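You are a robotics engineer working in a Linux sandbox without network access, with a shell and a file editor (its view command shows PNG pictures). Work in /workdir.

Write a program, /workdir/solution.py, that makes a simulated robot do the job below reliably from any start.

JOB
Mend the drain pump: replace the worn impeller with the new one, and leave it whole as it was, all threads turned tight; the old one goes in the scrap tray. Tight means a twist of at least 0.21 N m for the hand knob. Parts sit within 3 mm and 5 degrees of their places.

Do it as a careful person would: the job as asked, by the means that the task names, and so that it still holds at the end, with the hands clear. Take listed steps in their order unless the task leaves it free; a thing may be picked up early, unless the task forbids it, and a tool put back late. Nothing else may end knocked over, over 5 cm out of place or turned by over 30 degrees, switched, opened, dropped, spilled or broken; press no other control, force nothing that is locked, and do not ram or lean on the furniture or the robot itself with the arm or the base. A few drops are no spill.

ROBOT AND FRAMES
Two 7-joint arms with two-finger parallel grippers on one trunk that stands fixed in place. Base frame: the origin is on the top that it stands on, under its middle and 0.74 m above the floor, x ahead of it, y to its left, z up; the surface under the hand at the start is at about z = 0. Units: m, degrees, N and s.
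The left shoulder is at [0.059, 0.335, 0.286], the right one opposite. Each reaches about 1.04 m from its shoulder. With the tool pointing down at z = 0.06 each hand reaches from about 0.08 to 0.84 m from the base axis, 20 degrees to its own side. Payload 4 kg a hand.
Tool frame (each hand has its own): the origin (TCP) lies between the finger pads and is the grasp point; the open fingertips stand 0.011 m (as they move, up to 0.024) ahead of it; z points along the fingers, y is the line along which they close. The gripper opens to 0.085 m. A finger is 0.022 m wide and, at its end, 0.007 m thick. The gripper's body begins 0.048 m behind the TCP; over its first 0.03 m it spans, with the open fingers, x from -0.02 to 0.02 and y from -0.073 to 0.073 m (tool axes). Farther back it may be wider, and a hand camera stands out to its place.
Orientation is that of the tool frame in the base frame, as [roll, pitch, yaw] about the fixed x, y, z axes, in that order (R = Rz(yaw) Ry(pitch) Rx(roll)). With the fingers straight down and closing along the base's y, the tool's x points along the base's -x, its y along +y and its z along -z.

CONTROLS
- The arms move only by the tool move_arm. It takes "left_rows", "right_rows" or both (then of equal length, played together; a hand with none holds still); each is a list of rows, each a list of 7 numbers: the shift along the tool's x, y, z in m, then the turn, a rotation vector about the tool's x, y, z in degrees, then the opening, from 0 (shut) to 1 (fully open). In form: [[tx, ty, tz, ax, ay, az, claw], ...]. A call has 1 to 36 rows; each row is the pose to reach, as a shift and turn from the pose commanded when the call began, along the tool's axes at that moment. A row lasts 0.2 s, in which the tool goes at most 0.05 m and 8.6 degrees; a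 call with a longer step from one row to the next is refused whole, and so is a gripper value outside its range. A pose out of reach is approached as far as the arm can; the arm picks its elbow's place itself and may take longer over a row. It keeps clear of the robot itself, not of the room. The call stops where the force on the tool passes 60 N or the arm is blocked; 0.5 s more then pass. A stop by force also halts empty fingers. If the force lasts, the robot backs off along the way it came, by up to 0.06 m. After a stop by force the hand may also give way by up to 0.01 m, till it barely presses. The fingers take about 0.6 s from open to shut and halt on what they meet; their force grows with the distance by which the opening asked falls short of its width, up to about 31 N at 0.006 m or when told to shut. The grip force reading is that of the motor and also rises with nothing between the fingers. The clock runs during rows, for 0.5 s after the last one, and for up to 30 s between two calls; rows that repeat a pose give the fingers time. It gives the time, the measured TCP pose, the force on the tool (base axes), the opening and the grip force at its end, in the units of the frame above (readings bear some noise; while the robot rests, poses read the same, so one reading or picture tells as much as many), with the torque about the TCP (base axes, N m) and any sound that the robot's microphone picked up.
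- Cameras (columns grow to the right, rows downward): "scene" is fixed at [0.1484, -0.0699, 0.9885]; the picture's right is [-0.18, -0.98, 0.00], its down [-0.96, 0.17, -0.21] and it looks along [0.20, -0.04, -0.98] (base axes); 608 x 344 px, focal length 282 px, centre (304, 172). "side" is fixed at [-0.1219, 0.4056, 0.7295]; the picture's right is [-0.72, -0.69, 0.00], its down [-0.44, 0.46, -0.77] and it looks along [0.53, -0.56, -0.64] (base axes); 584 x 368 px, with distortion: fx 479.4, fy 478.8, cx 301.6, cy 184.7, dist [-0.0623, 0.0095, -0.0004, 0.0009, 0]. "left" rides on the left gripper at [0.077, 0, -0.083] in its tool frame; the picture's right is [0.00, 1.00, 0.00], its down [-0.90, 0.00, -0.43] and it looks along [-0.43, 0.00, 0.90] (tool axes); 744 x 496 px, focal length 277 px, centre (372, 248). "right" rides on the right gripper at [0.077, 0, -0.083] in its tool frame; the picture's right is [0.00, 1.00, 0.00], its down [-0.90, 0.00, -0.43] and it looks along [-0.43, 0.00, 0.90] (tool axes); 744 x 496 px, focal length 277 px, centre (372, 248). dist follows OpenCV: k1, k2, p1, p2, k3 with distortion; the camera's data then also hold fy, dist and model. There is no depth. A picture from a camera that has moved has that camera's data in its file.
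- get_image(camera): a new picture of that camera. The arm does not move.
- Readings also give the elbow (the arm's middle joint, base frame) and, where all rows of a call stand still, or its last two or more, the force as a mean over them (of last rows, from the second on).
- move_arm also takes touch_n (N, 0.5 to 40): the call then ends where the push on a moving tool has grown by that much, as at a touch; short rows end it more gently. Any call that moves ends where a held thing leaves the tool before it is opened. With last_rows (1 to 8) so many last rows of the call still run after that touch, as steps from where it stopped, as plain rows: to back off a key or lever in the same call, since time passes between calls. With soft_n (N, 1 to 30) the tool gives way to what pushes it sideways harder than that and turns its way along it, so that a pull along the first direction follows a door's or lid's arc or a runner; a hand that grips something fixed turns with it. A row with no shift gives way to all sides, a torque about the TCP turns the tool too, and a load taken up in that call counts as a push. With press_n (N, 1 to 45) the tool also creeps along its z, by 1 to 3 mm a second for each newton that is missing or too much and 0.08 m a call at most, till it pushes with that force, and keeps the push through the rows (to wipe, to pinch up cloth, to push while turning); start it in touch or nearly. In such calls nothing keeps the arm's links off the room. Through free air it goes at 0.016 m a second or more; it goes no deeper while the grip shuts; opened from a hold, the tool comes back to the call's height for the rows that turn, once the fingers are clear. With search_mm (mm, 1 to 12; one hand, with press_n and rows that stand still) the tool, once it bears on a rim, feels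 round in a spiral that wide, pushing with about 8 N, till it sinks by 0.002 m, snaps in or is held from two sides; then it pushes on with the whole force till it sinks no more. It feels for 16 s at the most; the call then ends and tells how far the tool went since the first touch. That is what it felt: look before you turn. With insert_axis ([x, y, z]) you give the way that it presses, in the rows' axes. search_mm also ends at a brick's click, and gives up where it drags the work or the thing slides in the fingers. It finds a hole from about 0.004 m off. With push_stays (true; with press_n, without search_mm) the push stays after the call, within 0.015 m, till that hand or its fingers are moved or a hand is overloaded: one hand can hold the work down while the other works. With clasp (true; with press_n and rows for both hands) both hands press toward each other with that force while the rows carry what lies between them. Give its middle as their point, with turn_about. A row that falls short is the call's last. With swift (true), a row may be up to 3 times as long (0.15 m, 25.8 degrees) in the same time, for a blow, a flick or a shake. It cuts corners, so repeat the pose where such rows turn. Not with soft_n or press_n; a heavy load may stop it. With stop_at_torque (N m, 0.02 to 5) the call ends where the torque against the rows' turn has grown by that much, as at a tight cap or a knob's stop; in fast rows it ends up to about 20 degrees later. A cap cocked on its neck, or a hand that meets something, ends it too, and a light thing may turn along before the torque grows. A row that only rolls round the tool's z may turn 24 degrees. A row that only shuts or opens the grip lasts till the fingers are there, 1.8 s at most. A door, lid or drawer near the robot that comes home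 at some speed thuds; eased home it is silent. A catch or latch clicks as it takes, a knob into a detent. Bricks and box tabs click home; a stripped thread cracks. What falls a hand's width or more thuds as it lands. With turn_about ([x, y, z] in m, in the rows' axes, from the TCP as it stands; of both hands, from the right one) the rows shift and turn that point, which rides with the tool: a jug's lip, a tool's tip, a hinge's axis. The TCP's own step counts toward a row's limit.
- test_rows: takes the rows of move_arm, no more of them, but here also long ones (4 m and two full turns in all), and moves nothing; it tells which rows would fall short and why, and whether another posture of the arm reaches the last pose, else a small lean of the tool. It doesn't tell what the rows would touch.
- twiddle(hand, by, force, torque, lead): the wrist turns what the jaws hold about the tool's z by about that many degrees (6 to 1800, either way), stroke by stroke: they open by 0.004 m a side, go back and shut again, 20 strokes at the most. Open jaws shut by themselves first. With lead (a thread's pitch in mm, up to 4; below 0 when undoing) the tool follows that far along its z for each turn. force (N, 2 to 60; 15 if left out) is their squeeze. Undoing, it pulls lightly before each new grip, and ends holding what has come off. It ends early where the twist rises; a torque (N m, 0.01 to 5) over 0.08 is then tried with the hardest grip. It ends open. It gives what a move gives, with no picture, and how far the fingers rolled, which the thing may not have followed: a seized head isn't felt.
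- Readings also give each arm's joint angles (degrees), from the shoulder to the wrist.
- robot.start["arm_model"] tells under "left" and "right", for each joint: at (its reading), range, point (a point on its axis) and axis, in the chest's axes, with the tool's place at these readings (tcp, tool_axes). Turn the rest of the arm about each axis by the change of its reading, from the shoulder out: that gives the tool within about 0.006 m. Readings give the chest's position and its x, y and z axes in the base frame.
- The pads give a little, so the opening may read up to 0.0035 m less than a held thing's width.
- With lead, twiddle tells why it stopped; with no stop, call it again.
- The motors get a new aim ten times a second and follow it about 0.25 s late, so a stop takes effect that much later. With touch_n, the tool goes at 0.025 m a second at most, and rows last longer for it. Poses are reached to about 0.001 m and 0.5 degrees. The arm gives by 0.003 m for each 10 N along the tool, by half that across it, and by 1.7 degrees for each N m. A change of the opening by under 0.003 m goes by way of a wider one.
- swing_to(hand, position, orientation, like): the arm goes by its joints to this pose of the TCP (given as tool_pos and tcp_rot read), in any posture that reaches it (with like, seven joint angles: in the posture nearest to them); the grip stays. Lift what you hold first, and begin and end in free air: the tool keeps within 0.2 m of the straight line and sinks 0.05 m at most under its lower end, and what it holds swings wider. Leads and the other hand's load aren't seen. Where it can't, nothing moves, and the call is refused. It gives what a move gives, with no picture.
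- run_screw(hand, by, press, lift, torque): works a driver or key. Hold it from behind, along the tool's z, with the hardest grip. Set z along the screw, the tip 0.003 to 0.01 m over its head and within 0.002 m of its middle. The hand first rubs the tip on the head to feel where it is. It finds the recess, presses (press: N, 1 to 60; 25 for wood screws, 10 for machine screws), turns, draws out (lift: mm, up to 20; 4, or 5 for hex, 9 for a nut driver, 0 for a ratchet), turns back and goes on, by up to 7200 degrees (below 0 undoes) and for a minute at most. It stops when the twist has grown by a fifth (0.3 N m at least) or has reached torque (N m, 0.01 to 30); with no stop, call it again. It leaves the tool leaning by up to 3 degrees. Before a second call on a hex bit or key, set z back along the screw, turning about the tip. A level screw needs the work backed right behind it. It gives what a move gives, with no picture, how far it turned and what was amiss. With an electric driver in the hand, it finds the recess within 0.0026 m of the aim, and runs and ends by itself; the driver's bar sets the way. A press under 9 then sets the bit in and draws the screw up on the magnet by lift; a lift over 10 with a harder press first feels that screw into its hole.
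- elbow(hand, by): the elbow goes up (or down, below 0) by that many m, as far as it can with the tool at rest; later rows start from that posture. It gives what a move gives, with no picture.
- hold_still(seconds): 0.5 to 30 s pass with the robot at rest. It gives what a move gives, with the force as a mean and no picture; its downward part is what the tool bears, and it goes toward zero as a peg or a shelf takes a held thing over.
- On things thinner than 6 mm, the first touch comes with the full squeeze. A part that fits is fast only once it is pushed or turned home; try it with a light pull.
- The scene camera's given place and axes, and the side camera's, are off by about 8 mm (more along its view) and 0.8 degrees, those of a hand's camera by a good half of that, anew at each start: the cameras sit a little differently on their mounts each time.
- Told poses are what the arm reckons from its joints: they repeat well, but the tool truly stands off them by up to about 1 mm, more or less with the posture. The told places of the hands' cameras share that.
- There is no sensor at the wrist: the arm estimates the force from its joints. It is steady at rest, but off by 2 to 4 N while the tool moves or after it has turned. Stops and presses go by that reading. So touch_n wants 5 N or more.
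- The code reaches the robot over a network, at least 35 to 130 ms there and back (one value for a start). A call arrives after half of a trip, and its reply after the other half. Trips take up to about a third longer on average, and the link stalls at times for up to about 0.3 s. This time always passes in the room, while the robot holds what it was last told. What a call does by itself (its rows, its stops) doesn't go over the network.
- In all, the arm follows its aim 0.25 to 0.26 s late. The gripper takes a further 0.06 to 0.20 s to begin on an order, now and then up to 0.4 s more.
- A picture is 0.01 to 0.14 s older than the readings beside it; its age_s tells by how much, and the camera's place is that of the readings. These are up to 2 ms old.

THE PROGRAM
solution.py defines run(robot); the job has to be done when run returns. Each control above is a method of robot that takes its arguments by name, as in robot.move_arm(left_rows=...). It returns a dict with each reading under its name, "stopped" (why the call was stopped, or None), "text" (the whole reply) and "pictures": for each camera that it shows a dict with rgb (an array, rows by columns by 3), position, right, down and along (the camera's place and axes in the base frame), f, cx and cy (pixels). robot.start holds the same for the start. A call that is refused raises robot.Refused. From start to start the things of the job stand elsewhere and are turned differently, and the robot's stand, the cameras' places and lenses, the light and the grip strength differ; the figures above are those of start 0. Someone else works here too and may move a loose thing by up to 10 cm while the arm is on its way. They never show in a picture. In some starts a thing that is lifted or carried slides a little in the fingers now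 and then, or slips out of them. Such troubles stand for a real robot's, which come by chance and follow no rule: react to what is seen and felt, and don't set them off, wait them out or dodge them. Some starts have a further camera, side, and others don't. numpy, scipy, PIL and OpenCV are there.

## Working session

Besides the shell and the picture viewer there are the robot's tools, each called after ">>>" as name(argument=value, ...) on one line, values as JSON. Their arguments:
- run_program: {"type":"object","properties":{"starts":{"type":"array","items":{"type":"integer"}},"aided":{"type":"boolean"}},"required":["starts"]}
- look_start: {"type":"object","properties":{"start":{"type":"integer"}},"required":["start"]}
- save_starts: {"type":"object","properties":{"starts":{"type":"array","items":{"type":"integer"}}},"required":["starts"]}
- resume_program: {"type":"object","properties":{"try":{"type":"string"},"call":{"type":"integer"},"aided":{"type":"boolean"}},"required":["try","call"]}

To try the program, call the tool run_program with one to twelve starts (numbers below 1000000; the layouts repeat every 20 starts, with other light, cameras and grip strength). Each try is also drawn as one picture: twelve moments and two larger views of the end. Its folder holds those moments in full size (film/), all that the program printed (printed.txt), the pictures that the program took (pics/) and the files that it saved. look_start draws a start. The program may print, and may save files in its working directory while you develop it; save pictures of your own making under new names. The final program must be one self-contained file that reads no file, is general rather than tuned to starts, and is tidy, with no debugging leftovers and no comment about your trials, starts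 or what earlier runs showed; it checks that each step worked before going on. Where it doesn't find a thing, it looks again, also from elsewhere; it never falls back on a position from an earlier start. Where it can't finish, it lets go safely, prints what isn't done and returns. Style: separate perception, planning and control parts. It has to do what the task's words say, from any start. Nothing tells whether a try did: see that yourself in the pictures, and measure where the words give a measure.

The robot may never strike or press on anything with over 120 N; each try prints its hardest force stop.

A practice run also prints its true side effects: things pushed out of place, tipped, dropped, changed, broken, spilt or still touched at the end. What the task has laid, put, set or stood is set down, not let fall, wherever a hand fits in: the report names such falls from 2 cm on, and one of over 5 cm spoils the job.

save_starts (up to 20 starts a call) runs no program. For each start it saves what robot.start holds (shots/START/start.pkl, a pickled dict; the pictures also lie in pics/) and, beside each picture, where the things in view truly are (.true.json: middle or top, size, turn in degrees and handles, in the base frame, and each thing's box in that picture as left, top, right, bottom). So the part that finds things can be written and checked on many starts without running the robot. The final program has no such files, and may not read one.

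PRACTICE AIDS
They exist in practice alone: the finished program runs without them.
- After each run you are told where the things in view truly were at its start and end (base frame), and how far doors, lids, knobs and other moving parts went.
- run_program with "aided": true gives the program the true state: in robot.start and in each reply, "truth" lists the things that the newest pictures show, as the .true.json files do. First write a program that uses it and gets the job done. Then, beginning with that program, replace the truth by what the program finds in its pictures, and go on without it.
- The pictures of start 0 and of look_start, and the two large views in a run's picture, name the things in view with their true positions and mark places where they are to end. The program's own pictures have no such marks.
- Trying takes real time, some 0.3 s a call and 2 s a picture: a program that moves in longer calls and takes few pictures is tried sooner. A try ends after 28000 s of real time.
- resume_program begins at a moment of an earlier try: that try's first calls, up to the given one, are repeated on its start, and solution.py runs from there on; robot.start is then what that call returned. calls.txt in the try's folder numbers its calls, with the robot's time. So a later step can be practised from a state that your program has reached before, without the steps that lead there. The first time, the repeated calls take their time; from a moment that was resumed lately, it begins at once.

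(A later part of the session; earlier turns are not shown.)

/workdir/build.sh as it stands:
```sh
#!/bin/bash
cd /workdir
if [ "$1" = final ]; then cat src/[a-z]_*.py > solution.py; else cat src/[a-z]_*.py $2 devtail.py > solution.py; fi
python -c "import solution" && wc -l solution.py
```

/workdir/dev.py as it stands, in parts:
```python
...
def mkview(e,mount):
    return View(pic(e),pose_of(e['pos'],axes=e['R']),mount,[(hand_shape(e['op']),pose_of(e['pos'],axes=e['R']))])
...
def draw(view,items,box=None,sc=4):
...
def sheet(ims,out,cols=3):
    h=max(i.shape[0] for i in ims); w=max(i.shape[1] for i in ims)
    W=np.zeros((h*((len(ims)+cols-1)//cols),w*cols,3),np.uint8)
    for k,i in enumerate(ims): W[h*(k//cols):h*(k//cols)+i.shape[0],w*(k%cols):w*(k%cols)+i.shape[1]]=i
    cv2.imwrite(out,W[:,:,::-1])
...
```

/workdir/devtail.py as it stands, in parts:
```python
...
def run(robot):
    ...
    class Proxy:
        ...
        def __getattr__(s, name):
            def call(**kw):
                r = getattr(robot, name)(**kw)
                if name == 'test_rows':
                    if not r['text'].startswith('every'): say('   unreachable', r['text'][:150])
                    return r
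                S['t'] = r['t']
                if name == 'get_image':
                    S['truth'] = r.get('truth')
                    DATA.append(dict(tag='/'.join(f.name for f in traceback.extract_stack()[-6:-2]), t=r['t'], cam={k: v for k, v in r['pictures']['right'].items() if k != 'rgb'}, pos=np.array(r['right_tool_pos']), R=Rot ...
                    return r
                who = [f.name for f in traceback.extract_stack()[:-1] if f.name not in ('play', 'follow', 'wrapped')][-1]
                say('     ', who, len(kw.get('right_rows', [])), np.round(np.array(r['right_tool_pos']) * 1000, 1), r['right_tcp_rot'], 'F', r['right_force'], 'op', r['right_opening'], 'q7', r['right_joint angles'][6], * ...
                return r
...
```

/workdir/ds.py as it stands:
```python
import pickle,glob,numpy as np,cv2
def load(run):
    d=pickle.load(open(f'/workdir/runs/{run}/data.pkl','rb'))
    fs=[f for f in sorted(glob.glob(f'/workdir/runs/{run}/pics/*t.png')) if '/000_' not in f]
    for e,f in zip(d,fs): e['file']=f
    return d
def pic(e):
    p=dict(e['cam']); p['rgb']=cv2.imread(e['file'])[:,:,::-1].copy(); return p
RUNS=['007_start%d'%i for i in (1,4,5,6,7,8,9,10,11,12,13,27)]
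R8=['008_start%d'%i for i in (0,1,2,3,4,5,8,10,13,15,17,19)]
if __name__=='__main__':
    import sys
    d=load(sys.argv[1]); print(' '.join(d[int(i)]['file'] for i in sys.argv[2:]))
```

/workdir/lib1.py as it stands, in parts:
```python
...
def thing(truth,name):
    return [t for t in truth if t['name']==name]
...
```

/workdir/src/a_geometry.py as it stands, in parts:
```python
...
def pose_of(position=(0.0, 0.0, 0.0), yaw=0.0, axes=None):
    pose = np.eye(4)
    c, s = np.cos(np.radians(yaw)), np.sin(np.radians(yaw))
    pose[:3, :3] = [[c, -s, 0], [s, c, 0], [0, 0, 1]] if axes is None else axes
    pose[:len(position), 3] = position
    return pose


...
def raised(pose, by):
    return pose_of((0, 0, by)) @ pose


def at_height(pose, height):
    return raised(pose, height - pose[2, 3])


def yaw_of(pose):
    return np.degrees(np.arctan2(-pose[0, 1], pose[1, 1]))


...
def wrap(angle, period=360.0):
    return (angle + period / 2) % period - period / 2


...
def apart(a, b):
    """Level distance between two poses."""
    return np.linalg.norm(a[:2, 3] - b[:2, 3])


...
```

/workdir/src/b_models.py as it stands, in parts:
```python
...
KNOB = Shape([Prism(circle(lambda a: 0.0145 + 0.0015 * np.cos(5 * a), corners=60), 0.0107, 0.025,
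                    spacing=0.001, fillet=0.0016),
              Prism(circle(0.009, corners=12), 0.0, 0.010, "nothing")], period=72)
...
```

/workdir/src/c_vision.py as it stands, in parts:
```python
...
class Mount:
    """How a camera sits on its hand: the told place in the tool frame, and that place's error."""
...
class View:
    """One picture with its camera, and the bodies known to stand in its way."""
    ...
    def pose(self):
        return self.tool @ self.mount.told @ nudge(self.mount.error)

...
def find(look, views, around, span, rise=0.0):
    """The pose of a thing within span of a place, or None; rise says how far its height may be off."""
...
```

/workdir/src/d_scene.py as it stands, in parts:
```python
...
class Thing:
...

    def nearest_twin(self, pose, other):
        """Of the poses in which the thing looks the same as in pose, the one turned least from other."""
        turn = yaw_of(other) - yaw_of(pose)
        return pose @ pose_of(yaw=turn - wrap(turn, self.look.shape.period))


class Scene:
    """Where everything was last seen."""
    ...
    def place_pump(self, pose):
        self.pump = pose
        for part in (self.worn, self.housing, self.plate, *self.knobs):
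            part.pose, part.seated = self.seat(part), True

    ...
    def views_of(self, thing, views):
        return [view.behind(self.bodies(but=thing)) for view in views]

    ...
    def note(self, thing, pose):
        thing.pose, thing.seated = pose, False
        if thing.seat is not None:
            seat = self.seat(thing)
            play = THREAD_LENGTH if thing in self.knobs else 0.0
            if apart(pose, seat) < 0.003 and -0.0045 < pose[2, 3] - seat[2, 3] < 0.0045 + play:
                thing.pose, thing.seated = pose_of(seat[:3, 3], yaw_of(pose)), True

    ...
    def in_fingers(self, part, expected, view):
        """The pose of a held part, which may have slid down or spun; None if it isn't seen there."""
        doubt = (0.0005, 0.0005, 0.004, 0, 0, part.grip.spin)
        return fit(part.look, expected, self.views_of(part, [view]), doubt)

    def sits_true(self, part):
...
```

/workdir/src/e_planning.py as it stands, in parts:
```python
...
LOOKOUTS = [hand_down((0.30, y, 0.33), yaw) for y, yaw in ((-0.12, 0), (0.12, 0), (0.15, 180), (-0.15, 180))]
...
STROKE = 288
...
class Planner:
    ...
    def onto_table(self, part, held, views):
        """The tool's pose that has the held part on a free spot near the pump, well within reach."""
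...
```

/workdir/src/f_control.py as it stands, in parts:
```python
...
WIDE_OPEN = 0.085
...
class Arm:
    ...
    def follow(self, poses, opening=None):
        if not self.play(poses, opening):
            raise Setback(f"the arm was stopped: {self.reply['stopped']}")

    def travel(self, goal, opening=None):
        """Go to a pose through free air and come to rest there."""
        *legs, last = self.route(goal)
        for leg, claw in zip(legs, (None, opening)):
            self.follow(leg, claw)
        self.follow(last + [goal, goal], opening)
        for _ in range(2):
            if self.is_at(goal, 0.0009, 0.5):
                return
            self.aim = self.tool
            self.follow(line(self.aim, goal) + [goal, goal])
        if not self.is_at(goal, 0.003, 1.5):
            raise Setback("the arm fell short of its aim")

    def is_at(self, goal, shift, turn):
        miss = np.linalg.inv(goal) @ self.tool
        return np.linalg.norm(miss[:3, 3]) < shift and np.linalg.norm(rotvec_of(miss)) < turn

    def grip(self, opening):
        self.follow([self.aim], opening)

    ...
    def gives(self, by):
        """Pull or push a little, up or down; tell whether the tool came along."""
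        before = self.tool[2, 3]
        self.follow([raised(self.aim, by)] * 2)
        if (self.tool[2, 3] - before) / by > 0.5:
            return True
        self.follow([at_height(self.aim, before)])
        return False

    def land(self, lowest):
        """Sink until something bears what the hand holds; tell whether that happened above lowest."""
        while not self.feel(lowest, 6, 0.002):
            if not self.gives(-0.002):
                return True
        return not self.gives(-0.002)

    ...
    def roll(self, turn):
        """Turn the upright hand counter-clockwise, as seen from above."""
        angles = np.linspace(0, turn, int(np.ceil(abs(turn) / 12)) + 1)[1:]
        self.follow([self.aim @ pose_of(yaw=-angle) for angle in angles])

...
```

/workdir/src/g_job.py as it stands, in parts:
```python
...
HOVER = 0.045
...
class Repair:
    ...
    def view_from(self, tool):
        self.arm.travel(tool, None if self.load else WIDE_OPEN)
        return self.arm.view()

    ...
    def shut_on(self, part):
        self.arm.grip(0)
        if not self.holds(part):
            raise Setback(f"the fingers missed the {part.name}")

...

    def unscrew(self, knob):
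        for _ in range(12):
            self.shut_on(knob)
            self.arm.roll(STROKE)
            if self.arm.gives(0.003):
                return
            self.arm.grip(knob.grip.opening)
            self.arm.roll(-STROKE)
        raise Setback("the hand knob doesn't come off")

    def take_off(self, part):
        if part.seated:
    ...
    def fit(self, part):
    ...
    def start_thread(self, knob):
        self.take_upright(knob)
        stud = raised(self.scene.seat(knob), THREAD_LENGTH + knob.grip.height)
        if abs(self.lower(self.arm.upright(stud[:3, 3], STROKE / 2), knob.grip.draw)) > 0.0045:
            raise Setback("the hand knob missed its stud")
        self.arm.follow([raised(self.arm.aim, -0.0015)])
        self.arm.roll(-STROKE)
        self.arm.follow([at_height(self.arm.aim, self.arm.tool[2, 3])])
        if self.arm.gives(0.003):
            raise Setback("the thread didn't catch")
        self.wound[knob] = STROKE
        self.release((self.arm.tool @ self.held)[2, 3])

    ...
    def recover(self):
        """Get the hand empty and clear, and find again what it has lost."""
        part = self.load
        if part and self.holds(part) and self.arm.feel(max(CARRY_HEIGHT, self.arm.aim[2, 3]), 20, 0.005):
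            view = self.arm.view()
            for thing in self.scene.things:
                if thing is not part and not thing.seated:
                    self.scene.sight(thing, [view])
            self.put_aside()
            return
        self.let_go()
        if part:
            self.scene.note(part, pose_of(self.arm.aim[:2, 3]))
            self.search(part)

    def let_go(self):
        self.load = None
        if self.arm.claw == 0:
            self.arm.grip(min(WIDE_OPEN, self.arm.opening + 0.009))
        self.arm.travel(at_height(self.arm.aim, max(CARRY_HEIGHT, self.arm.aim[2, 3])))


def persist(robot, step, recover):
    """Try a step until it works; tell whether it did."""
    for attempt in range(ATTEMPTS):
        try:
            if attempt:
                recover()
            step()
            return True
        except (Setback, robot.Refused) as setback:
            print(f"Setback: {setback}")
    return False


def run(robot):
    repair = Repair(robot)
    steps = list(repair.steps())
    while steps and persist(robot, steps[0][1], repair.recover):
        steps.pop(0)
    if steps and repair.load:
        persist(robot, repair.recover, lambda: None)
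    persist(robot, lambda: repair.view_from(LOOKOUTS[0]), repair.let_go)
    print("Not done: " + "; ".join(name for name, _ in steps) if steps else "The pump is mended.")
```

>>> run_program(starts=[1,3,5,8], aided=true)

```text
start 1: the program ran to its end; ended at 8 s after 7 calls; force stops 0; side effects: none; picture: runs/009_start1/film.png
truly, at the start (base frame, m): new impeller middle [0.157, -0.036, 0.014], turned 21.0 degrees; pump housing middle [0.311, 0.1, 0.094], turned -90.0 degrees; clamp plate middle [0.325, 0.1, 0.108], turned -90.0 degrees; hand knob middle [0.325, 0.146, 0.116], turned -90.0 degrees; hand knob middle [0.325, 0.054, 0.116], turned -90.0 degrees; bomba scrap top [0.395, -0.19, 0.004], turned -90.0 degrees; leaflet middle [0.516, 0.133, 0.133], turned -77.0 degrees; scrap tray middle [0.395, -0.19, 0.012], turned -90.0 degrees
truly, at the end (base frame, m): new impeller middle [0.157, -0.036, 0.014], turned 21.0 degrees; pump housing middle [0.311, 0.1, 0.094], turned -90.0 degrees; clamp plate middle [0.325, 0.1, 0.108], turned -90.0 degrees; hand knob middle [0.325, 0.146, 0.116], turned -90.0 degrees; hand knob middle [0.325, 0.054, 0.116], turned -90.0 degrees; bomba scrap top [0.395, -0.19, 0.004], turned -90.0 degrees; scrap tray middle [0.395, -0.19, 0.012], turned -90.0 degrees; leaflet middle [0.516, 0.133, 0.133], turned -77.0 degrees
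   7.6 Traceback (most recent call last):
  File "solution.py", line 1257, in run
    try: _run(Proxy())
         ~~~~^^^^^^^^^
  File "solution.py", line 1198, in run
    while steps and persist(robot, steps[0][1], repair.recover):
                    ~~~~~~~^^^^^^^^^^^^^^^^^^^^^^^^^^^^^^^^^^^^
  File "solution.py", line 1188, in persist
    step()
    ~~~~^^
  File "solution.py", line 1255, in <lambda>
    yield name, (lambda name=name, f=f: (say('==', name), f()))
                                                          ~^^
  File "solution.py", line 1242, in wrapped
    t = time.process_time(); r = f(self, *a, **k); say('  ', name, *after(self, r, *a), 'pic', len(DATA) - 1, '%.1fs' % (time.process_time() - t)); return r
                                 ~^^^^^^^^^^^^^^^
  File "solution.py", line 938, in find_pump
    overview = self.view_from(lookout)
  File "solution.py", line 957, in view_from
    return self.arm.view()
           ~~~~~~~~~~~~~^^
  File "solution.py", line 882, in view
    self.reply = self.robot.get_image(camera=self.hand)
                 ~~~~~~~~~~~~~~~~~~~~^^^^^^^^^^^^^^^^^^
  File "solution.py", line 1230, in call
    S['t'] = r['t']
             ~^^^^^
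KeyError: 't'

start 3: the program ran to its end; ended at 12 s after 8 calls; force stops 0; side effects: none; picture: runs/009_start3/film.png
truly, at the start (base frame, m): new impeller middle [0.229, -0.178, 0.014], turned 99.0 degrees; pump housing middle [0.311, 0.0, 0.094], turned -90.0 degrees; clamp plate middle [0.325, 0.0, 0.108], turned -90.0 degrees; hand knob middle [0.325, 0.046, 0.116], turned -90.0 degrees; hand knob middle [0.325, -0.046, 0.116], turned -90.0 degrees; worn impeller middle [0.325, 0.0, 0.078], turned -90.0 degrees; bomba scrap top [0.395, -0.29, 0.004], turned -90.0 degrees; leaflet middle [0.54, 0.045, 0.133], turned -82.0 degrees; scrap tray middle [0.395, -0.29, 0.012], turned -90.0 degrees
truly, at the end (base frame, m): new impeller middle [0.229, -0.178, 0.014], turned 99.0 degrees; pump housing middle [0.311, 0.0, 0.094], turned -90.0 degrees; clamp plate middle [0.325, 0.0, 0.108], turned -90.0 degrees; hand knob middle [0.325, 0.046, 0.116], turned -90.0 degrees; hand knob middle [0.325, -0.046, 0.116], turned -90.0 degrees; worn impeller middle [0.325, 0.0, 0.078], turned -90.0 degrees; bomba scrap top [0.395, -0.29, 0.004], turned -90.0 degrees; leaflet middle [0.54, 0.045, 0.133], turned -82.0 degrees; scrap tray middle [0.395, -0.29, 0.012], turned -90.0 degrees
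  11.5 Traceback (most recent call last):
  File "solution.py", line 1257, in run
    try: _run(Proxy())
         ~~~~^^^^^^^^^
  File "solution.py", line 1198, in run
    while steps and persist(robot, steps[0][1], repair.recover):
                    ~~~~~~~^^^^^^^^^^^^^^^^^^^^^^^^^^^^^^^^^^^^
  File "solution.py", line 1188, in persist
    step()
    ~~~~^^
  File "solution.py", line 1255, in <lambda>
    yield name, (lambda name=name, f=f: (say('==', name), f()))
                                                          ~^^
  File "solution.py", line 1242, in wrapped
    t = time.process_time(); r = f(self, *a, **k); say('  ', name, *after(self, r, *a), 'pic', len(DATA) - 1, '%.1fs' % (time.process_time() - t)); return r
                                 ~^^^^^^^^^^^^^^^
  File "solution.py", line 938, in find_pump
    overview = self.view_from(lookout)
  File "solution.py", line 957, in view_from
    return self.arm.view()
           ~~~~~~~~~~~~~^^
  File "solution.py", line 882, in view
    self.reply = self.robot.get_image(camera=self.hand)
                 ~~~~~~~~~~~~~~~~~~~~^^^^^^^^^^^^^^^^^^
  File "solution.py", line 1230, in call
    S['t'] = r['t']
             ~^^^^^
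KeyError: 't'

start 5: the program ran to its end; ended at 7 s after 7 calls; force stops 0; side effects: none; picture: runs/009_start5/film.png
truly, at the start (base frame, m): new impeller middle [0.207, 0.273, 0.014], turned -177.0 degrees; pump housing middle [0.211, 0.15, 0.094], turned -90.0 degrees; clamp plate middle [0.225, 0.15, 0.108], turned -90.0 degrees; hand knob middle [0.225, 0.196, 0.116], turned -90.0 degrees; hand knob middle [0.225, 0.104, 0.116], turned -90.0 degrees; bomba scrap top [0.295, -0.14, 0.004], turned -90.0 degrees; leaflet middle [0.472, 0.176, 0.133], turned -101.0 degrees; scrap tray middle [0.295, -0.14, 0.012], turned -90.0 degrees
truly, at the end (base frame, m): new impeller middle [0.207, 0.273, 0.014], turned -177.0 degrees; pump housing middle [0.211, 0.15, 0.094], turned -90.0 degrees; clamp plate middle [0.225, 0.15, 0.108], turned -90.0 degrees; hand knob middle [0.225, 0.196, 0.116], turned -90.0 degrees; hand knob middle [0.225, 0.104, 0.116], turned -90.0 degrees; bomba scrap top [0.295, -0.14, 0.004], turned -90.0 degrees; scrap tray middle [0.295, -0.14, 0.012], turned -90.0 degrees; leaflet middle [0.472, 0.176, 0.133], turned -101.0 degrees
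   6.8 Traceback (most recent call last):
  File "solution.py", line 1257, in run
    try: _run(Proxy())
         ~~~~^^^^^^^^^
  File "solution.py", line 1198, in run
    while steps and persist(robot, steps[0][1], repair.recover):
                    ~~~~~~~^^^^^^^^^^^^^^^^^^^^^^^^^^^^^^^^^^^^
  File "solution.py", line 1188, in persist
    step()
    ~~~~^^
  File "solution.py", line 1255, in <lambda>
    yield name, (lambda name=name, f=f: (say('==', name), f()))
                                                          ~^^
  File "solution.py", line 1242, in wrapped
    t = time.process_time(); r = f(self, *a, **k); say('  ', name, *after(self, r, *a), 'pic', len(DATA) - 1, '%.1fs' % (time.process_time() - t)); return r
                                 ~^^^^^^^^^^^^^^^
  File "solution.py", line 938, in find_pump
    overview = self.view_from(lookout)
  File "solution.py", line 957, in view_from
    return self.arm.view()
           ~~~~~~~~~~~~~^^
  File "solution.py", line 882, in view
    self.reply = self.robot.get_image(camera=self.hand)
                 ~~~~~~~~~~~~~~~~~~~~^^^^^^^^^^^^^^^^^^
  File "solution.py", line 1230, in call
    S['t'] = r['t']
             ~^^^^^
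KeyError: 't'

start 8: the program ran to its end; ended at 8 s after 7 calls; force stops 0; side effects: none; picture: runs/009_start8/film.png
truly, at the start (base frame, m): new impeller middle [0.412, -0.019, 0.014], turned 37.0 degrees; pump housing middle [0.311, 0.15, 0.094], turned -90.0 degrees; clamp plate middle [0.325, 0.15, 0.108], turned -90.0 degrees; hand knob middle [0.325, 0.196, 0.116], turned -90.0 degrees; hand knob middle [0.325, 0.104, 0.116], turned -90.0 degrees; worn impeller middle [0.325, 0.15, 0.078], turned -90.0 degrees; bomba scrap top [0.395, -0.14, 0.004], turned -90.0 degrees; leaflet middle [0.499, 0.248, 0.133], turned -89.0 degrees; scrap tray middle [0.395, -0.14, 0.012], turned -90.0 degrees
truly, at the end (base frame, m): new impeller middle [0.412, -0.019, 0.014], turned 37.0 degrees; pump housing middle [0.311, 0.15, 0.094], turned -90.0 degrees; clamp plate middle [0.325, 0.15, 0.108], turned -90.0 degrees; hand knob middle [0.325, 0.196, 0.116], turned -90.0 degrees; hand knob middle [0.325, 0.104, 0.116], turned -90.0 degrees; worn impeller middle [0.325, 0.15, 0.078], turned -90.0 degrees; bomba scrap top [0.395, -0.14, 0.004], turned -90.0 degrees; scrap tray middle [0.395, -0.14, 0.012], turned -90.0 degrees; leaflet middle [0.499, 0.248, 0.133], turned -89.0 degrees
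   7.7 Traceback (most recent call last):
  File "solution.py", line 1257, in run
    try: _run(Proxy())
         ~~~~^^^^^^^^^
  File "solution.py", line 1198, in run
    while steps and persist(robot, steps[0][1], repair.recover):
                    ~~~~~~~^^^^^^^^^^^^^^^^^^^^^^^^^^^^^^^^^^^^
  File "solution.py", line 1188, in persist
    step()
    ~~~~^^
  File "solution.py", line 1255, in <lambda>
    yield name, (lambda name=name, f=f: (say('==', name), f()))
                                                          ~^^
  File "solution.py", line 1242, in wrapped
    t = time.process_time(); r = f(self, *a, **k); say('  ', name, *after(self, r, *a), 'pic', len(DATA) - 1, '%.1fs' % (time.process_time() - t)); return r
                                 ~^^^^^^^^^^^^^^^
  File "solution.py", line 938, in find_pump
    overview = self.view_from(lookout)
  File "solution.py", line 957, in view_from
    return self.arm.view()
           ~~~~~~~~~~~~~^^
  File "solution.py", line 882, in view
    self.reply = self.robot.get_image(camera=self.hand)
                 ~~~~~~~~~~~~~~~~~~~~^^^^^^^^^^^^^^^^^^
  File "solution.py", line 1230, in call
    S['t'] = r['t']
             ~^^^^^
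KeyError: 't'
```

```bash
cd /workdir && python - <<'EOF'
s=open('src/f_control.py').read()
s=s.replace('''        self.reply = self.robot.get_image(camera=self.hand)
        return View(self.reply["pictures"][self.hand], self.tool,''','''        picture = self.robot.get_image(camera=self.hand)["pictures"][self.hand]
        return View(picture, self.tool,''')
open('src/f_control.py','w').write(s)
s=open('devtail.py').read()
s=s.replace('''                S['t'] = r['t']
                if name == 'get_image':
                    S['truth'] = r.get('truth')
''','''                if name == 'get_image':
                    S['truth'] = r.get('truth'); r = {**S['last'], **r}
''').replace("                who = [","                S['t'] = r['t']; S['last'] = {k: v for k, v in r.items() if k != 'pictures'}\n                who = [")
open('devtail.py','w').write(s)
EOF
./build.sh
```

```text
1259 solution.py
```

>>> run_program(starts=[1,5], aided=true)

```text
start 1: the program ran to its end; ended at 364 s after 188 calls; force stops 0; side effects: bomba knob0 is still touched; picture: runs/010_start1/film.png
truly, at the start (base frame, m): new impeller middle [0.157, -0.036, 0.014], turned 21.0 degrees; pump housing middle [0.311, 0.1, 0.094], turned -90.0 degrees; clamp plate middle [0.325, 0.1, 0.108], turned -90.0 degrees; hand knob middle [0.325, 0.146, 0.116], turned -90.0 degrees; hand knob middle [0.325, 0.054, 0.116], turned -90.0 degrees; bomba scrap top [0.395, -0.19, 0.004], turned -90.0 degrees; leaflet middle [0.516, 0.133, 0.133], turned -77.0 degrees; scrap tray middle [0.395, -0.19, 0.012], turned -90.0 degrees
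truly, at the end (base frame, m): new impeller middle [0.157, -0.036, 0.014], turned 21.0 degrees; pump housing middle [0.311, 0.1, 0.094], turned -90.0 degrees; clamp plate middle [0.325, 0.1, 0.108], turned -90.0 degrees; hand knob middle [0.3, -0.12, 0.3], turned 35.0 degrees; hand knob middle [0.325, 0.054, 0.116], turned -90.0 degrees; bomba scrap top [0.395, -0.19, 0.004], turned -90.0 degrees; scrap tray middle [0.395, -0.19, 0.012], turned -90.0 degrees; leaflet middle [0.516, 0.133, 0.133], turned -77.0 degrees
 183.0 Setback: the hand knob came down on something
 200.3 Setback: the hand knob came down on something
 220.1 Setback: the hand knob came down on something
 239.8 Setback: the hand knob came down on something
 259.5 Setback: the hand knob came down on something
 278.1 Setback: the hand knob came down on something
 297.6 Setback: the hand knob came down on something
 318.1 Setback: the hand knob came down on something
 338.9 Setback: the hand knob came down on something
 358.1 Setback: the hand knob came down on something
 364.2 Not done: take off hand knob 1; take off hand knob 2; take off the clamp plate; take off the pump housing; put the worn impeller in the scrap tray; fit the new impeller; fit the pump housing; fit the clamp plate; start hand knob 1 on its stud; run hand knob 1 down; start hand knob 2 on its stud; run hand knob 2 down; turn both hand knobs tight; check the finished work

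start 5: the program ran to its end; ended at 446 s after 227 calls; force stops 0; side effects: none; picture: runs/010_start5/film.png
truly, at the start (base frame, m): new impeller middle [0.207, 0.273, 0.014], turned -177.0 degrees; pump housing middle [0.211, 0.15, 0.094], turned -90.0 degrees; clamp plate middle [0.225, 0.15, 0.108], turned -90.0 degrees; hand knob middle [0.225, 0.196, 0.116], turned -90.0 degrees; hand knob middle [0.225, 0.104, 0.116], turned -90.0 degrees; bomba scrap top [0.295, -0.14, 0.004], turned -90.0 degrees; leaflet middle [0.472, 0.176, 0.133], turned -101.0 degrees; scrap tray middle [0.295, -0.14, 0.012], turned -90.0 degrees
truly, at the end (base frame, m): new impeller middle [0.207, 0.273, 0.014], turned -177.0 degrees; pump housing middle [0.211, 0.15, 0.094], turned -90.0 degrees; clamp plate middle [0.225, 0.15, 0.108], turned -90.0 degrees; hand knob middle [0.281, 0.02, 0.013], turned -108.0 degrees; hand knob middle [0.33, 0.18, 0.013], turned -18.0 degrees; bomba scrap top [0.295, -0.14, 0.004], turned -90.0 degrees; scrap tray middle [0.295, -0.14, 0.012], turned -90.0 degrees; leaflet middle [0.472, 0.176, 0.133], turned -101.0 degrees
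 327.2 Setback: the hand knob came down on something
 344.9 Setback: the hand knob came down on something
 362.7 Setback: the hand knob came down on something
 380.7 Setback: the hand knob came down on something
 398.5 Setback: the hand knob came down on something
 415.9 Setback: the hand knob came down on something
 445.4 Not done: take off hand knob 2; take off the clamp plate; take off the pump housing; put the worn impeller in the scrap tray; fit the new impeller; fit the pump housing; fit the clamp plate; start hand knob 1 on its stud; run hand knob 1 down; start hand knob 2 on its stud; run hand knob 2 down; turn both hand knobs tight; check the finished work
```

```bash
cd /workdir && cut -c1-230 runs/010_start1/log.txt | sed -n '1,42p;78,112p'; echo; grep -A9 -m3 -n "in_fingers" runs/010_start5/log.txt | cut -c1-200 | tail -32
```

```text
   0.0 == find the pump
   1.2       travel 0 [453.7 -75.4 340.3] [180.0, 0.0, 180.0] F [0.6, -0.1, 0.4] op 0.0853 q7 140.1
   3.7       travel 0 [453.7 -75.5 340.4] [180.0, 0.0, 180.0] F [-0.7, -0.1, 0.7] op 0.0853 q7 140.1
   5.6       travel 0 [453.7 -75.5 340.4] [180.0, 0.0, 180.0] F [-0.4, 0.3, 0.8] op 0.0853 q7 140.1
   6.3       travel 1 [453.7 -75.5 340.4] [180.0, 0.0, 180.0] F [-0.6, 0.4, 0.8] op 0.0853 q7 140.1
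   8.4       travel 4 [ 299.8 -119.9  340.5] [180.0, 0.0, 180.0] F [-0.2, 0.4, -0.6] op 0.0853 q7 138.0
   9.6       travel 3 [ 300.6 -119.4  330.3] [180.0, 0.0, 180.0] F [0.1, -0.2, 0.9] op 0.0853 q7 137.8
  14.0       travel 1 [ 300.6 -119.4  330.4] [180.0, 0.0, 180.0] F [-0.1, -0.3, 0.8] op 0.0853 q7 137.8
  16.6       travel 6 [362.2  98.5 330.7] [179.9, -25.0, 179.3] F [-1.0, 1.0, -2.2] op 0.0853 q7 121.1
  18.3       travel 6 [361.6  98.4 175.6] [-180.0, -25.0, 179.3] F [-0.1, 0.3, -2.1] op 0.0853 q7 126.3
  19.9       travel 1 [361.7  98.6 199.6] [-180.0, -25.0, 179.3] F [-1.5, 1.0, -1.4] op 0.0853 q7 125.6
  21.3       travel 4 [327.1  99.1 201. ] [179.7, 0.0, 179.6] F [-1.3, 0.8, 0.3] op 0.0853 q7 111.1
  22.5       travel 3 [326.6  99.  174.7] [179.8, -0.1, 179.6] F [-0.2, -0.7, 0.0] op 0.0853 q7 111.3
  23.3       travel 1 [326.6  99.1 200.8] [179.7, -0.1, 179.7] F [-0.8, 0.2, 0.4] op 0.0853 q7 111.8
  26.3       travel 12 [327.   99.3 199.9] [-179.9, 0.1, 89.6] F [-2.5, 2.4, -1.2] op 0.0853 q7 32.5
  27.4       travel 3 [326.7  99.5 174.6] [-179.9, 0.1, 89.8] F [-1.6, 2.0, -0.7] op 0.0853 q7 32.6
  28.2       travel 1 [326.7  98.9 200.2] [-179.9, 0.0, 89.8] F [-2.2, 2.5, -1.9] op 0.0853 q7 32.4
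  31.2       travel 12 [326.9  99.  199.5] [-179.9, 0.0, -0.6] F [-2.9, 2.6, 0.5] op 0.0853 q7 -47.1
  32.4       travel 3 [327.   98.8 174.7] [-179.9, 0.0, -0.4] F [-2.6, 3.1, -1.0] op 0.0853 q7 -46.4
  33.2       travel 1 [327.1  98.5 200.5] [-179.8, -0.1, -0.4] F [-2.7, 2.5, -1.7] op 0.0853 q7 -47.1
  36.1       travel 12 [326.5  99.6 199.7] [-179.8, 0.1, -90.5] F [-2.5, 2.3, -1.7] op 0.0853 q7 -126.0
  37.3       travel 3 [326.6  99.  174.5] [-179.8, 0.1, -90.4] F [-1.6, 2.2, -0.4] op 0.0853 q7 -124.0
  37.3    place_pump (325.0 99.8 0.0 y-0.0 t0) pic 5 0.0s
  37.3    find_pump None [ 0.00140259  0.00143956 -0.00551086  0.03955639  0.0354787  -0.04424679] pic 5 9.0s
  37.3 == find the scrap tray and the new impeller
  37.3    note leaflet (423.7 112.2 0.0 y12.8 t0) err(1.7 0.9 0.0 y-0) tilt 0 pic 5 0.0s
  37.3    sight leaflet True (423.7 112.2 0.0 y12.8 t0)  err(1.7 0.9 0.0 y-0) tilt 0 a0.73 pic 5 4.7s
  37.3    note scrap tray (397.3 -190.7 0.0 y90.0 t0) err(2.3 -0.7 0.0 y0) tilt 0 pic 5 0.0s
  37.3    sight scrap tray True (397.3 -190.7 0.0 y90.0 t0)  err(2.3 -0.7 0.0 y0) tilt 0 a0.83 pic 5 3.8s
  37.3    note new impeller (157.1 -36.4 0.0 y20.8 t0) err(0.1 -0.4 0.0 y-0) tilt 0 pic 5 0.0s
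  37.3    sight new impeller True (157.1 -36.4 0.0 y20.8 t0)  err(0.1 -0.4 0.0 y-0) tilt 0 a0.58 pic 5 2.1s
  37.3 == take off hand knob 1
  53.9       travel 1 [327.3  98.9 200.3] [-179.8, 0.2, -90.4] F [-2.0, 2.3, -2.1] op 0.0853 q7 -125.2
  55.2       travel 3 [324.7 145.9 199.5] [-179.9, -0.3, -71.8] F [-2.2, 2.1, -0.6] op 0.0391 q7 -113.3
  56.3       travel 3 [325.3 145.7 187.3] [-179.9, -0.2, -71.9] F [-1.5, 2.6, -0.8] op 0.0391 q7 -112.9
  56.3    note hand knob (325.4 144.4 106.5 y55.6 t0) err(0.4 -1.6 2.5 y2) tilt 0 pic 6 0.0s
  56.3    sight hand knob True (325.0 145.8 104.0 y55.6 t0) seated err(-0.0 -0.2 -0.0 y2) tilt 0 a0.80 pic 6 0.1s
  58.1       travel 5 [325.  146.1 172.3] [-179.9, -0.2, -88.4] F [-2.1, 1.7, -0.9] op 0.0391 q7 -127.0
  60.8       feel 7 [325.  145.6 142.5] [-179.9, -0.1, -88.4] F [-0.3, -0.5, 0.4] op 0.0391 q7 -125.8
  61.8       grip 1 [325.  146.6 143.1] [-179.9, -0.1, -88.3] F [-0.2, 0.9, 1.3] op 0.0303 q7 -125.8
  67.1       roll 24 [325.8 145.9 143.6] [179.8, 0.1, -160.4] F [3.7, -2.4, 3.9] op 0.0303 q7 121.5
  68.0       gives 2 [325.8 145.9 143.6] [179.8, 0.2, -160.4] F [4.5, -0.6, -2.0] op 0.0303 q7 121.5
 155.4       gives 2 [325.1 145.9 152.3] [-179.9, 0.1, -160.3] F [2.5, -1.2, -3.0] op 0.0299 q7 122.4
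 156.1       gives 1 [325.1 145.9 152.3] [-179.9, 0.1, -160.3] F [2.3, -1.8, -2.0] op 0.0299 q7 122.4
 157.1       grip 1 [325.2 146.1 153.6] [180.0, 0.1, -160.3] F [1.4, -2.7, 0.3] op 0.0388 q7 122.4
 162.4       roll 24 [324.7 146.7 152.7] [180.0, 0.1, -88.5] F [0.2, -0.3, -1.3] op 0.0388 q7 -126.0
 163.6       grip 1 [325.1 146.4 152.5] [180.0, 0.1, -88.5] F [0.5, -0.9, -0.5] op 0.0299 q7 -125.9
 168.9       roll 24 [325.4 146.  153.1] [179.8, 0.0, -160.2] F [2.0, -2.6, 1.4] op 0.0299 q7 122.2
 169.8       gives 2 [325.3 145.9 156. ] [179.9, 0.0, -160.4] F [2.0, -2.6, 0.2] op 0.0299 q7 122.2
 171.2       feel 4 [324.8 145.5 171.2] [179.9, 0.0, -160.4] F [-1.0, -0.1, -0.5] op 0.0299 q7 122.6
 171.2    choose (270.0 -30.0 32.5 y36.0 t0) pic 6 0.0s
 172.7       travel 1 [325.  146.  201.1] [179.8, 0.1, -160.4] F [0.3, -0.4, 0.1] op 0.0299 q7 124.1
 174.9       travel 5 [269.8 -29.2 200. ] [179.7, 0.0, -143.9] F [0.8, -0.3, 1.2] op 0.0299 q7 144.9
 177.4       travel 6 [269.8 -29.9  70. ] [179.7, 0.0, -143.9] F [0.7, -0.4, 1.1] op 0.0299 q7 132.8
 177.4    in_fingers hand knob (269.7 -29.8 37.5 y0.1 t0) None err(0.7 0.2 10.5 y0) tilt 0  pic 7 0.1s
 178.7       travel 3 [269.8 -29.6  57.8] [179.7, 0.0, -143.9] F [0.4, -1.3, 0.7] op 0.0299 q7 131.4
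 181.3       feel 16 [269.3 -29.6  43.3] [179.7, 0.0, -143.9] F [0.1, 1.0, 1.0] op 0.0299 q7 129.7 stopped in row 10 (right hand): the force on the tool changed by as much as was asked; the commanded pose now 
 182.3       gives 2 [269.3 -29.6  43.3] [179.8, 0.0, -143.9] F [-0.2, 0.3, 5.6] op 0.0299 q7 129.5
 183.0       gives 1 [269.4 -29.6  43.3] [179.7, 0.0, -143.9] F [0.5, 1.1, 1.1] op 0.0299 q7 129.6
 183.0    in_fingers hand knob (269.3 -29.5 10.8 y0.1 t0) None err(0.3 0.5 10.8 y0) tilt 0  pic 8 0.0s
 183.0    lower 10.8 pic 8 0.2s
 183.0 Setback: the hand knob came down on something
 190.1       feel 32 [269.7 -29.6 199.8] [179.7, -0.1, -143.9] F [-1.1, 0.4, -1.8] op 0.0299 q7 144.2
 190.1    note leaflet (430.6 93.6 0.0 y13.2 t0) err(8.6 -17.7 0.0 y0) tilt 0 pic 9 0.0s
 190.1    sight leaflet True (430.6 93.6 0.0 y13.2 t0)  err(8.6 -17.7 0.0 y0) tilt 0 a0.48 pic 9 1.6s
 190.1    note scrap tray (397.0 -189.9 0.0 y0.3 t0) err(2.0 0.1 0.0 y0) tilt 0 pic 9 0.0s
 190.1    sight scrap tray True (397.0 -189.9 0.0 y0.3 t0)  err(2.0 0.1 0.0 y0) tilt 0 a0.80 pic 9 0.2s
 190.1    note new impeller (156.6 -36.3 0.0 y20.5 t0) err(-0.4 -0.3 0.0 y-0) tilt 0 pic 9 0.0s
 190.1    sight new impeller True (156.6 -36.3 0.0 y20.5 t0)  err(-0.4 -0.3 0.0 y-0) tilt 0 a0.67 pic 9 0.3s
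 190.1    choose (270.0 -30.0 32.5 y36.0 t0) pic 9 0.0s
 194.7       travel 6 [269.4 -29.7  69.6] [179.7, 0.0, -143.9] F [-0.4, 0.3, 0.0] op 0.0299 q7 131.7
 194.7    in_fingers hand knob (269.3 -29.6 37.1 y0.1 t0) None err(0.3 0.4 11.1 y0) tilt 0  pic 10 0.1s
 196.0       travel 3 [269.7 -29.9  57. ] [179.7, 0.0, -143.9] F [-0.5, -0.1, -1.3] op 0.0299 q7 130.3
 198.6       feel 16 [269.7 -29.5  43.3] [179.8, -0.1, -143.9] F [-0.9, 0.6, 1.0] op 0.0299 q7 128.7 stopped in row 10 (right hand): the force on the tool changed by as much as was asked; the commanded pose now 
 199.6       gives 2 [269.8 -29.4  43.3] [179.8, 0.0, -143.9] F [-1.3, -0.2, 5.4] op 0.0299 q7 128.6
 200.3       gives 1 [269.8 -29.4  43.3] [179.8, 0.0, -143.9] F [-0.2, 0.4, 0.3] op 0.0299 q7 128.6
 200.3    in_fingers hand knob (269.7 -29.3 10.8 y0.1 t0) None err(0.7 -0.3 10.8 y0) tilt 0  pic 11 0.0s

93: 179.2    in_fingers hand knob (280.1 19.9 36.5 y-179.7 t0) (280.1 20.1 29.2 y-179.3 t0) err(0.1 0.1 0.2 y-0) tilt 0 a0.90 pic 7 0.1s
94- 180.7       travel 3 [280.2  19.8  64.7] [-179.9, -0.1, 71.8] F [-0.4, -1.5, -4.2] op 0.03 q7 34.2
95- 184.3       feel 16 [280.4  19.4  40.2] [-179.9, 0.0, 71.8] F [-0.5, 0.0, 1.8] op 0.03 q7 35.5 stopped in row 15 (right hand): the force on the tool changed by as much as was asked; the commanded 
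96- 185.3       gives 2 [280.5  19.5  40.2] [-179.9, 0.0, 71.8] F [-1.1, -0.8, 6.2] op 0.03 q7 35.5
97- 186.1       gives 1 [280.5  19.5  40.2] [-179.9, -0.1, 71.8] F [-0.3, 0.3, 1.6] op 0.03 q7 35.5
98: 186.1    in_fingers hand knob (280.5 19.8 0.4 y-179.8 t0) (280.5 19.7 0.2 y-179.9 t0) err(0.5 -0.3 0.2 y0) tilt 0 a0.82 pic 8 0.1s
99- 186.1    lower 0.2 pic 8 0.3s
100- 186.1    note hand knob (280.5 19.7 0.0 y-179.9 t0) err(0.5 -0.3 0.0 y0) tilt 0 pic 8 0.0s
101- 187.2       grip 1 [280.5  19.5  40.2] [-179.9, -0.1, 71.8] F [-0.3, -0.1, 1.3] op 0.0387 q7 35.5
102- 188.6       travel 4 [279.6  19.4  85.2] [-179.9, -0.1, 71.8] F [-0.4, 0.0, -1.6] op 0.0387 q7 32.2
103- 188.6    note hand knob (280.4 19.7 0.0 y36.1 t0) err(-0.6 -0.3 0.0 y0) tilt 0 pic 9 0.0s
104- 188.6    sight hand knob True (280.4 19.7 0.0 y36.1 t0)  err(-0.6 -0.3 0.0 y0) tilt 0 a0.87 pic 9 0.1s
105- 188.6 == take off hand knob 2
106- 190.1       travel 3 [279.6  19.2 200.1] [-179.9, -0.2, 71.8] F [-2.0, -0.1, -1.8] op 0.0387 q7 26.1
107- 194.3       travel 18 [224.6 103.5 200.4] [179.8, 0.1, -71.8] F [0.1, 0.0, 1.3] op 0.0387 q7 -109.4
--
163: 318.4    in_fingers hand knob (329.4 180.1 37.1 y-90.0 t0) None err(0.4 0.1 7.1 y-0) tilt 0  pic 11 0.1s
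164- 319.8       travel 3 [329.5 179.2  57.3] [180.0, 0.0, 125.9] F [-1.1, -0.5, -1.7] op 0.03 q7 67.1
165- 321.0       travel 3 [330.1 180.9  57.2] [180.0, 0.0, 125.9] F [-2.5, -0.6, -1.8] op 0.03 q7 67.1
166- 322.2       travel 3 [330.6 179.9  58. ] [179.9, 0.0, 126.4] F [-1.5, 0.5, -2.2] op 0.03 q7 67.6
167- 325.4       feel 16 [330.  180.1  39.7] [180.0, 0.0, 126.4] F [1.3, -0.4, -0.3] op 0.03 q7 67.4 stopped in row 13 (right hand): the force on the tool changed by as much as was asked; the commande
168- 326.4       gives 2 [330.1 180.2  39.7] [180.0, 0.1, 126.4] F [0.7, -1.2, 2.8] op 0.03 q7 67.4
169- 327.2       gives 1 [330.1 180.2  39.7] [180.0, 0.0, 126.4] F [1.2, -0.3, -0.3] op 0.03 q7 67.4
170- 327.2    in_fingers hand knob (330.1 180.2 7.2 y-89.6 t0) None err(0.1 0.2 7.2 y-1) tilt 0  pic 12 0.1s
171- 327.2    lower 7.2 pic 12 0.4s
172- 327.2 Setback: the hand knob came down on something
```

```bash
cd /workdir && cat >> dev.py <<'EOF'
def load2(r):
    d=load(r); S=pickle.load(open(f'/workdir/runs/{r}/state.pkl','rb'))
    m=Mount(d[0]['cam'],pose_of(d[0]['pos'],axes=d[0]['R'])); m.told=S['told']; m.error=S['error']
    return d,m,S['pump']
EOF
cat > t16.py <<'EOF'
from dev import *
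ims=[]
for r,i in (('010_start1',6),('010_start5',6),('010_start5',10)):
    d,m,pump=load2(r); sc=Scene([]); sc.place_pump(pump); v=mkview(d[i],m)
    k=min(sc.knobs,key=lambda k:apart(k.pose,v.tool)); V=sc.views_of(k,[v])
    P=find(k.look,V,k.pose,.01,rise=.005); print((P-k.pose)[:3,3]*1000)
    ims+=[draw(V[0],[(KNOB,P)],sc=600),draw(V[0],[(KNOB,pose_of(k.pose[:3,3],yaw_of(P)))],sc=600)]
sheet(ims[::2]+ims[1::2],'v/m1.png',3)
EOF
python t16.py
```

```text
[ 0.44 -1.39  2.4 ]
[ 0.32 -0.79  1.17]
[ 0.48 -1.32  2.94]
```

View /workdir/v/m1.png

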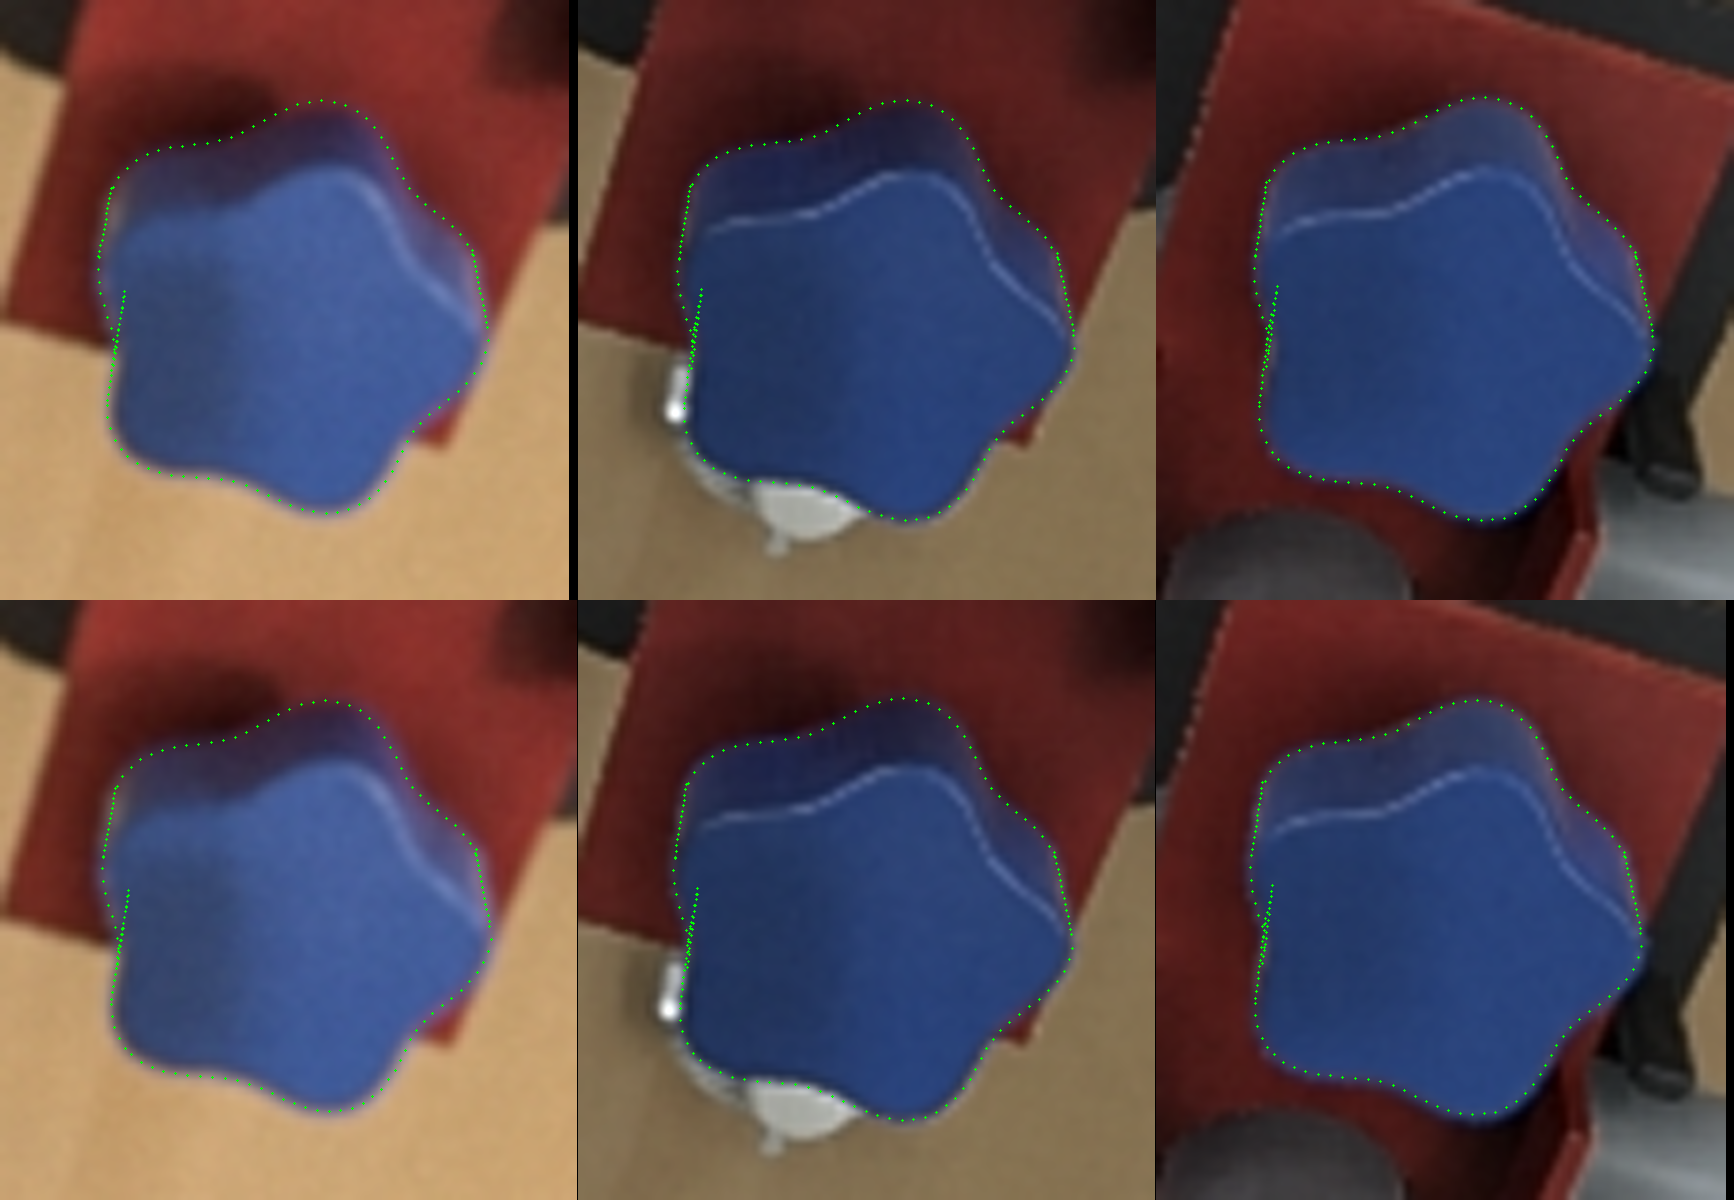

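```bash
cd /workdir && cat > ed.py <<'EOF'
def ed(f,*pairs):
    f='/workdir/'+f; s=open(f).read()
    for a,b in zip(pairs[::2],pairs[1::2]):
        assert s.count(a)==1,(s.count(a),a)
        s=s.replace(a,b)
    open(f,'w').write(s)
EOF
python - <<'EOF'
from ed import ed
ed('src/d_scene.py','''        doubt = (0.0005, 0.0005, 0.004, 0, 0, part.grip.spin)
        return fit(part.look, expected, self.views_of(part, [view]), doubt)
''','''        views = self.views_of(part, [view])
        slid = [raised(expected, by) for by in np.arange(-0.014, 0.005, 0.002)]
        pose = max(slid, key=partial(support, part.look, views=views))
        return fit(part.look, pose, views, (0.0003, 0.0003, 0.004, 0, 0, part.grip.spin))
''','apart(pose, seat) < 0.003','apart(pose, seat) < 0.004',
'''
    def nearest_twin(self, pose, other):
        """Of the poses in which the thing looks the same as in pose, the one turned least from other."""
        turn = yaw_of(other) - yaw_of(pose)
        return pose @ pose_of(yaw=turn - wrap(turn, self.look.shape.period))
''','')
ed('src/f_control.py','self.is_at(goal, 0.0009, 0.5)','self.is_at(goal, 0.0015, 0.7)','/ by > 0.5','/ by > 0.4',
'''        before = self.tool[2, 3]
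        self.follow([raised(self.aim, by)] * 2)
        if (self.tool[2, 3] - before) / by > 0.4:
            return True
        self.follow([at_height(self.aim, before)])
''','''        before = at_height(self.aim, self.tool[2, 3])
        self.follow([raised(before, by)] * 2)
        if (self.tool[2, 3] - before[2, 3]) / by > 0.4:
            return True
        self.follow([before])
''')
ed('src/g_job.py','''    def unscrew(self, knob):
        for _ in range(12):
            self.shut_on(knob)
            self.arm.roll(STROKE)
            if self.arm.gives(0.003):
                return
            self.arm.grip(knob.grip.opening)
            self.arm.roll(-STROKE)
''','''    def unscrew(self, knob):
        grasp = self.arm.aim
        for _ in range(12):
            self.shut_on(knob)
            self.arm.roll(STROKE)
            if self.arm.gives(0.0035):
                return
            self.arm.grip(knob.grip.opening)
            self.arm.roll(-STROKE)
            self.arm.follow([grasp])
''','''        self.arm.follow([at_height(self.arm.aim, self.arm.tool[2, 3])])
        if self.arm.gives(0.003):''','''        if self.arm.gives(0.0035):''',
'if thing is not part and not thing.seated:','if thing not in (part, self.scene.leaflet) and not thing.seated:',
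'''    def let_go(self):
''','''    def lay_down(self):
        """Stand the load on the table without any check, as a last resort."""
        tool = self.planner.onto_table(self.load, self.held, self.table_views)
        self.arm.travel(raised(tool, HOVER))
        self.arm.land(tool[2, 3] - 0.015)

    def withdraw(self):
        self.let_go()
        self.arm.travel(LOOKOUTS[0], WIDE_OPEN)

    def let_go(self):
''','def persist(robot, step, recover):','def persist(robot, step, recover=None):','if attempt:','if attempt and recover:',
'''    if steps and repair.load:
        persist(robot, repair.recover, lambda: None)
    persist(robot, lambda: repair.view_from(LOOKOUTS[0]), repair.let_go)
''','''    if repair.load and not persist(robot, repair.recover):
        persist(robot, repair.lay_down)
    persist(robot, repair.withdraw)
''')
EOF
./build.sh
```

```text
1267 solution.py
```

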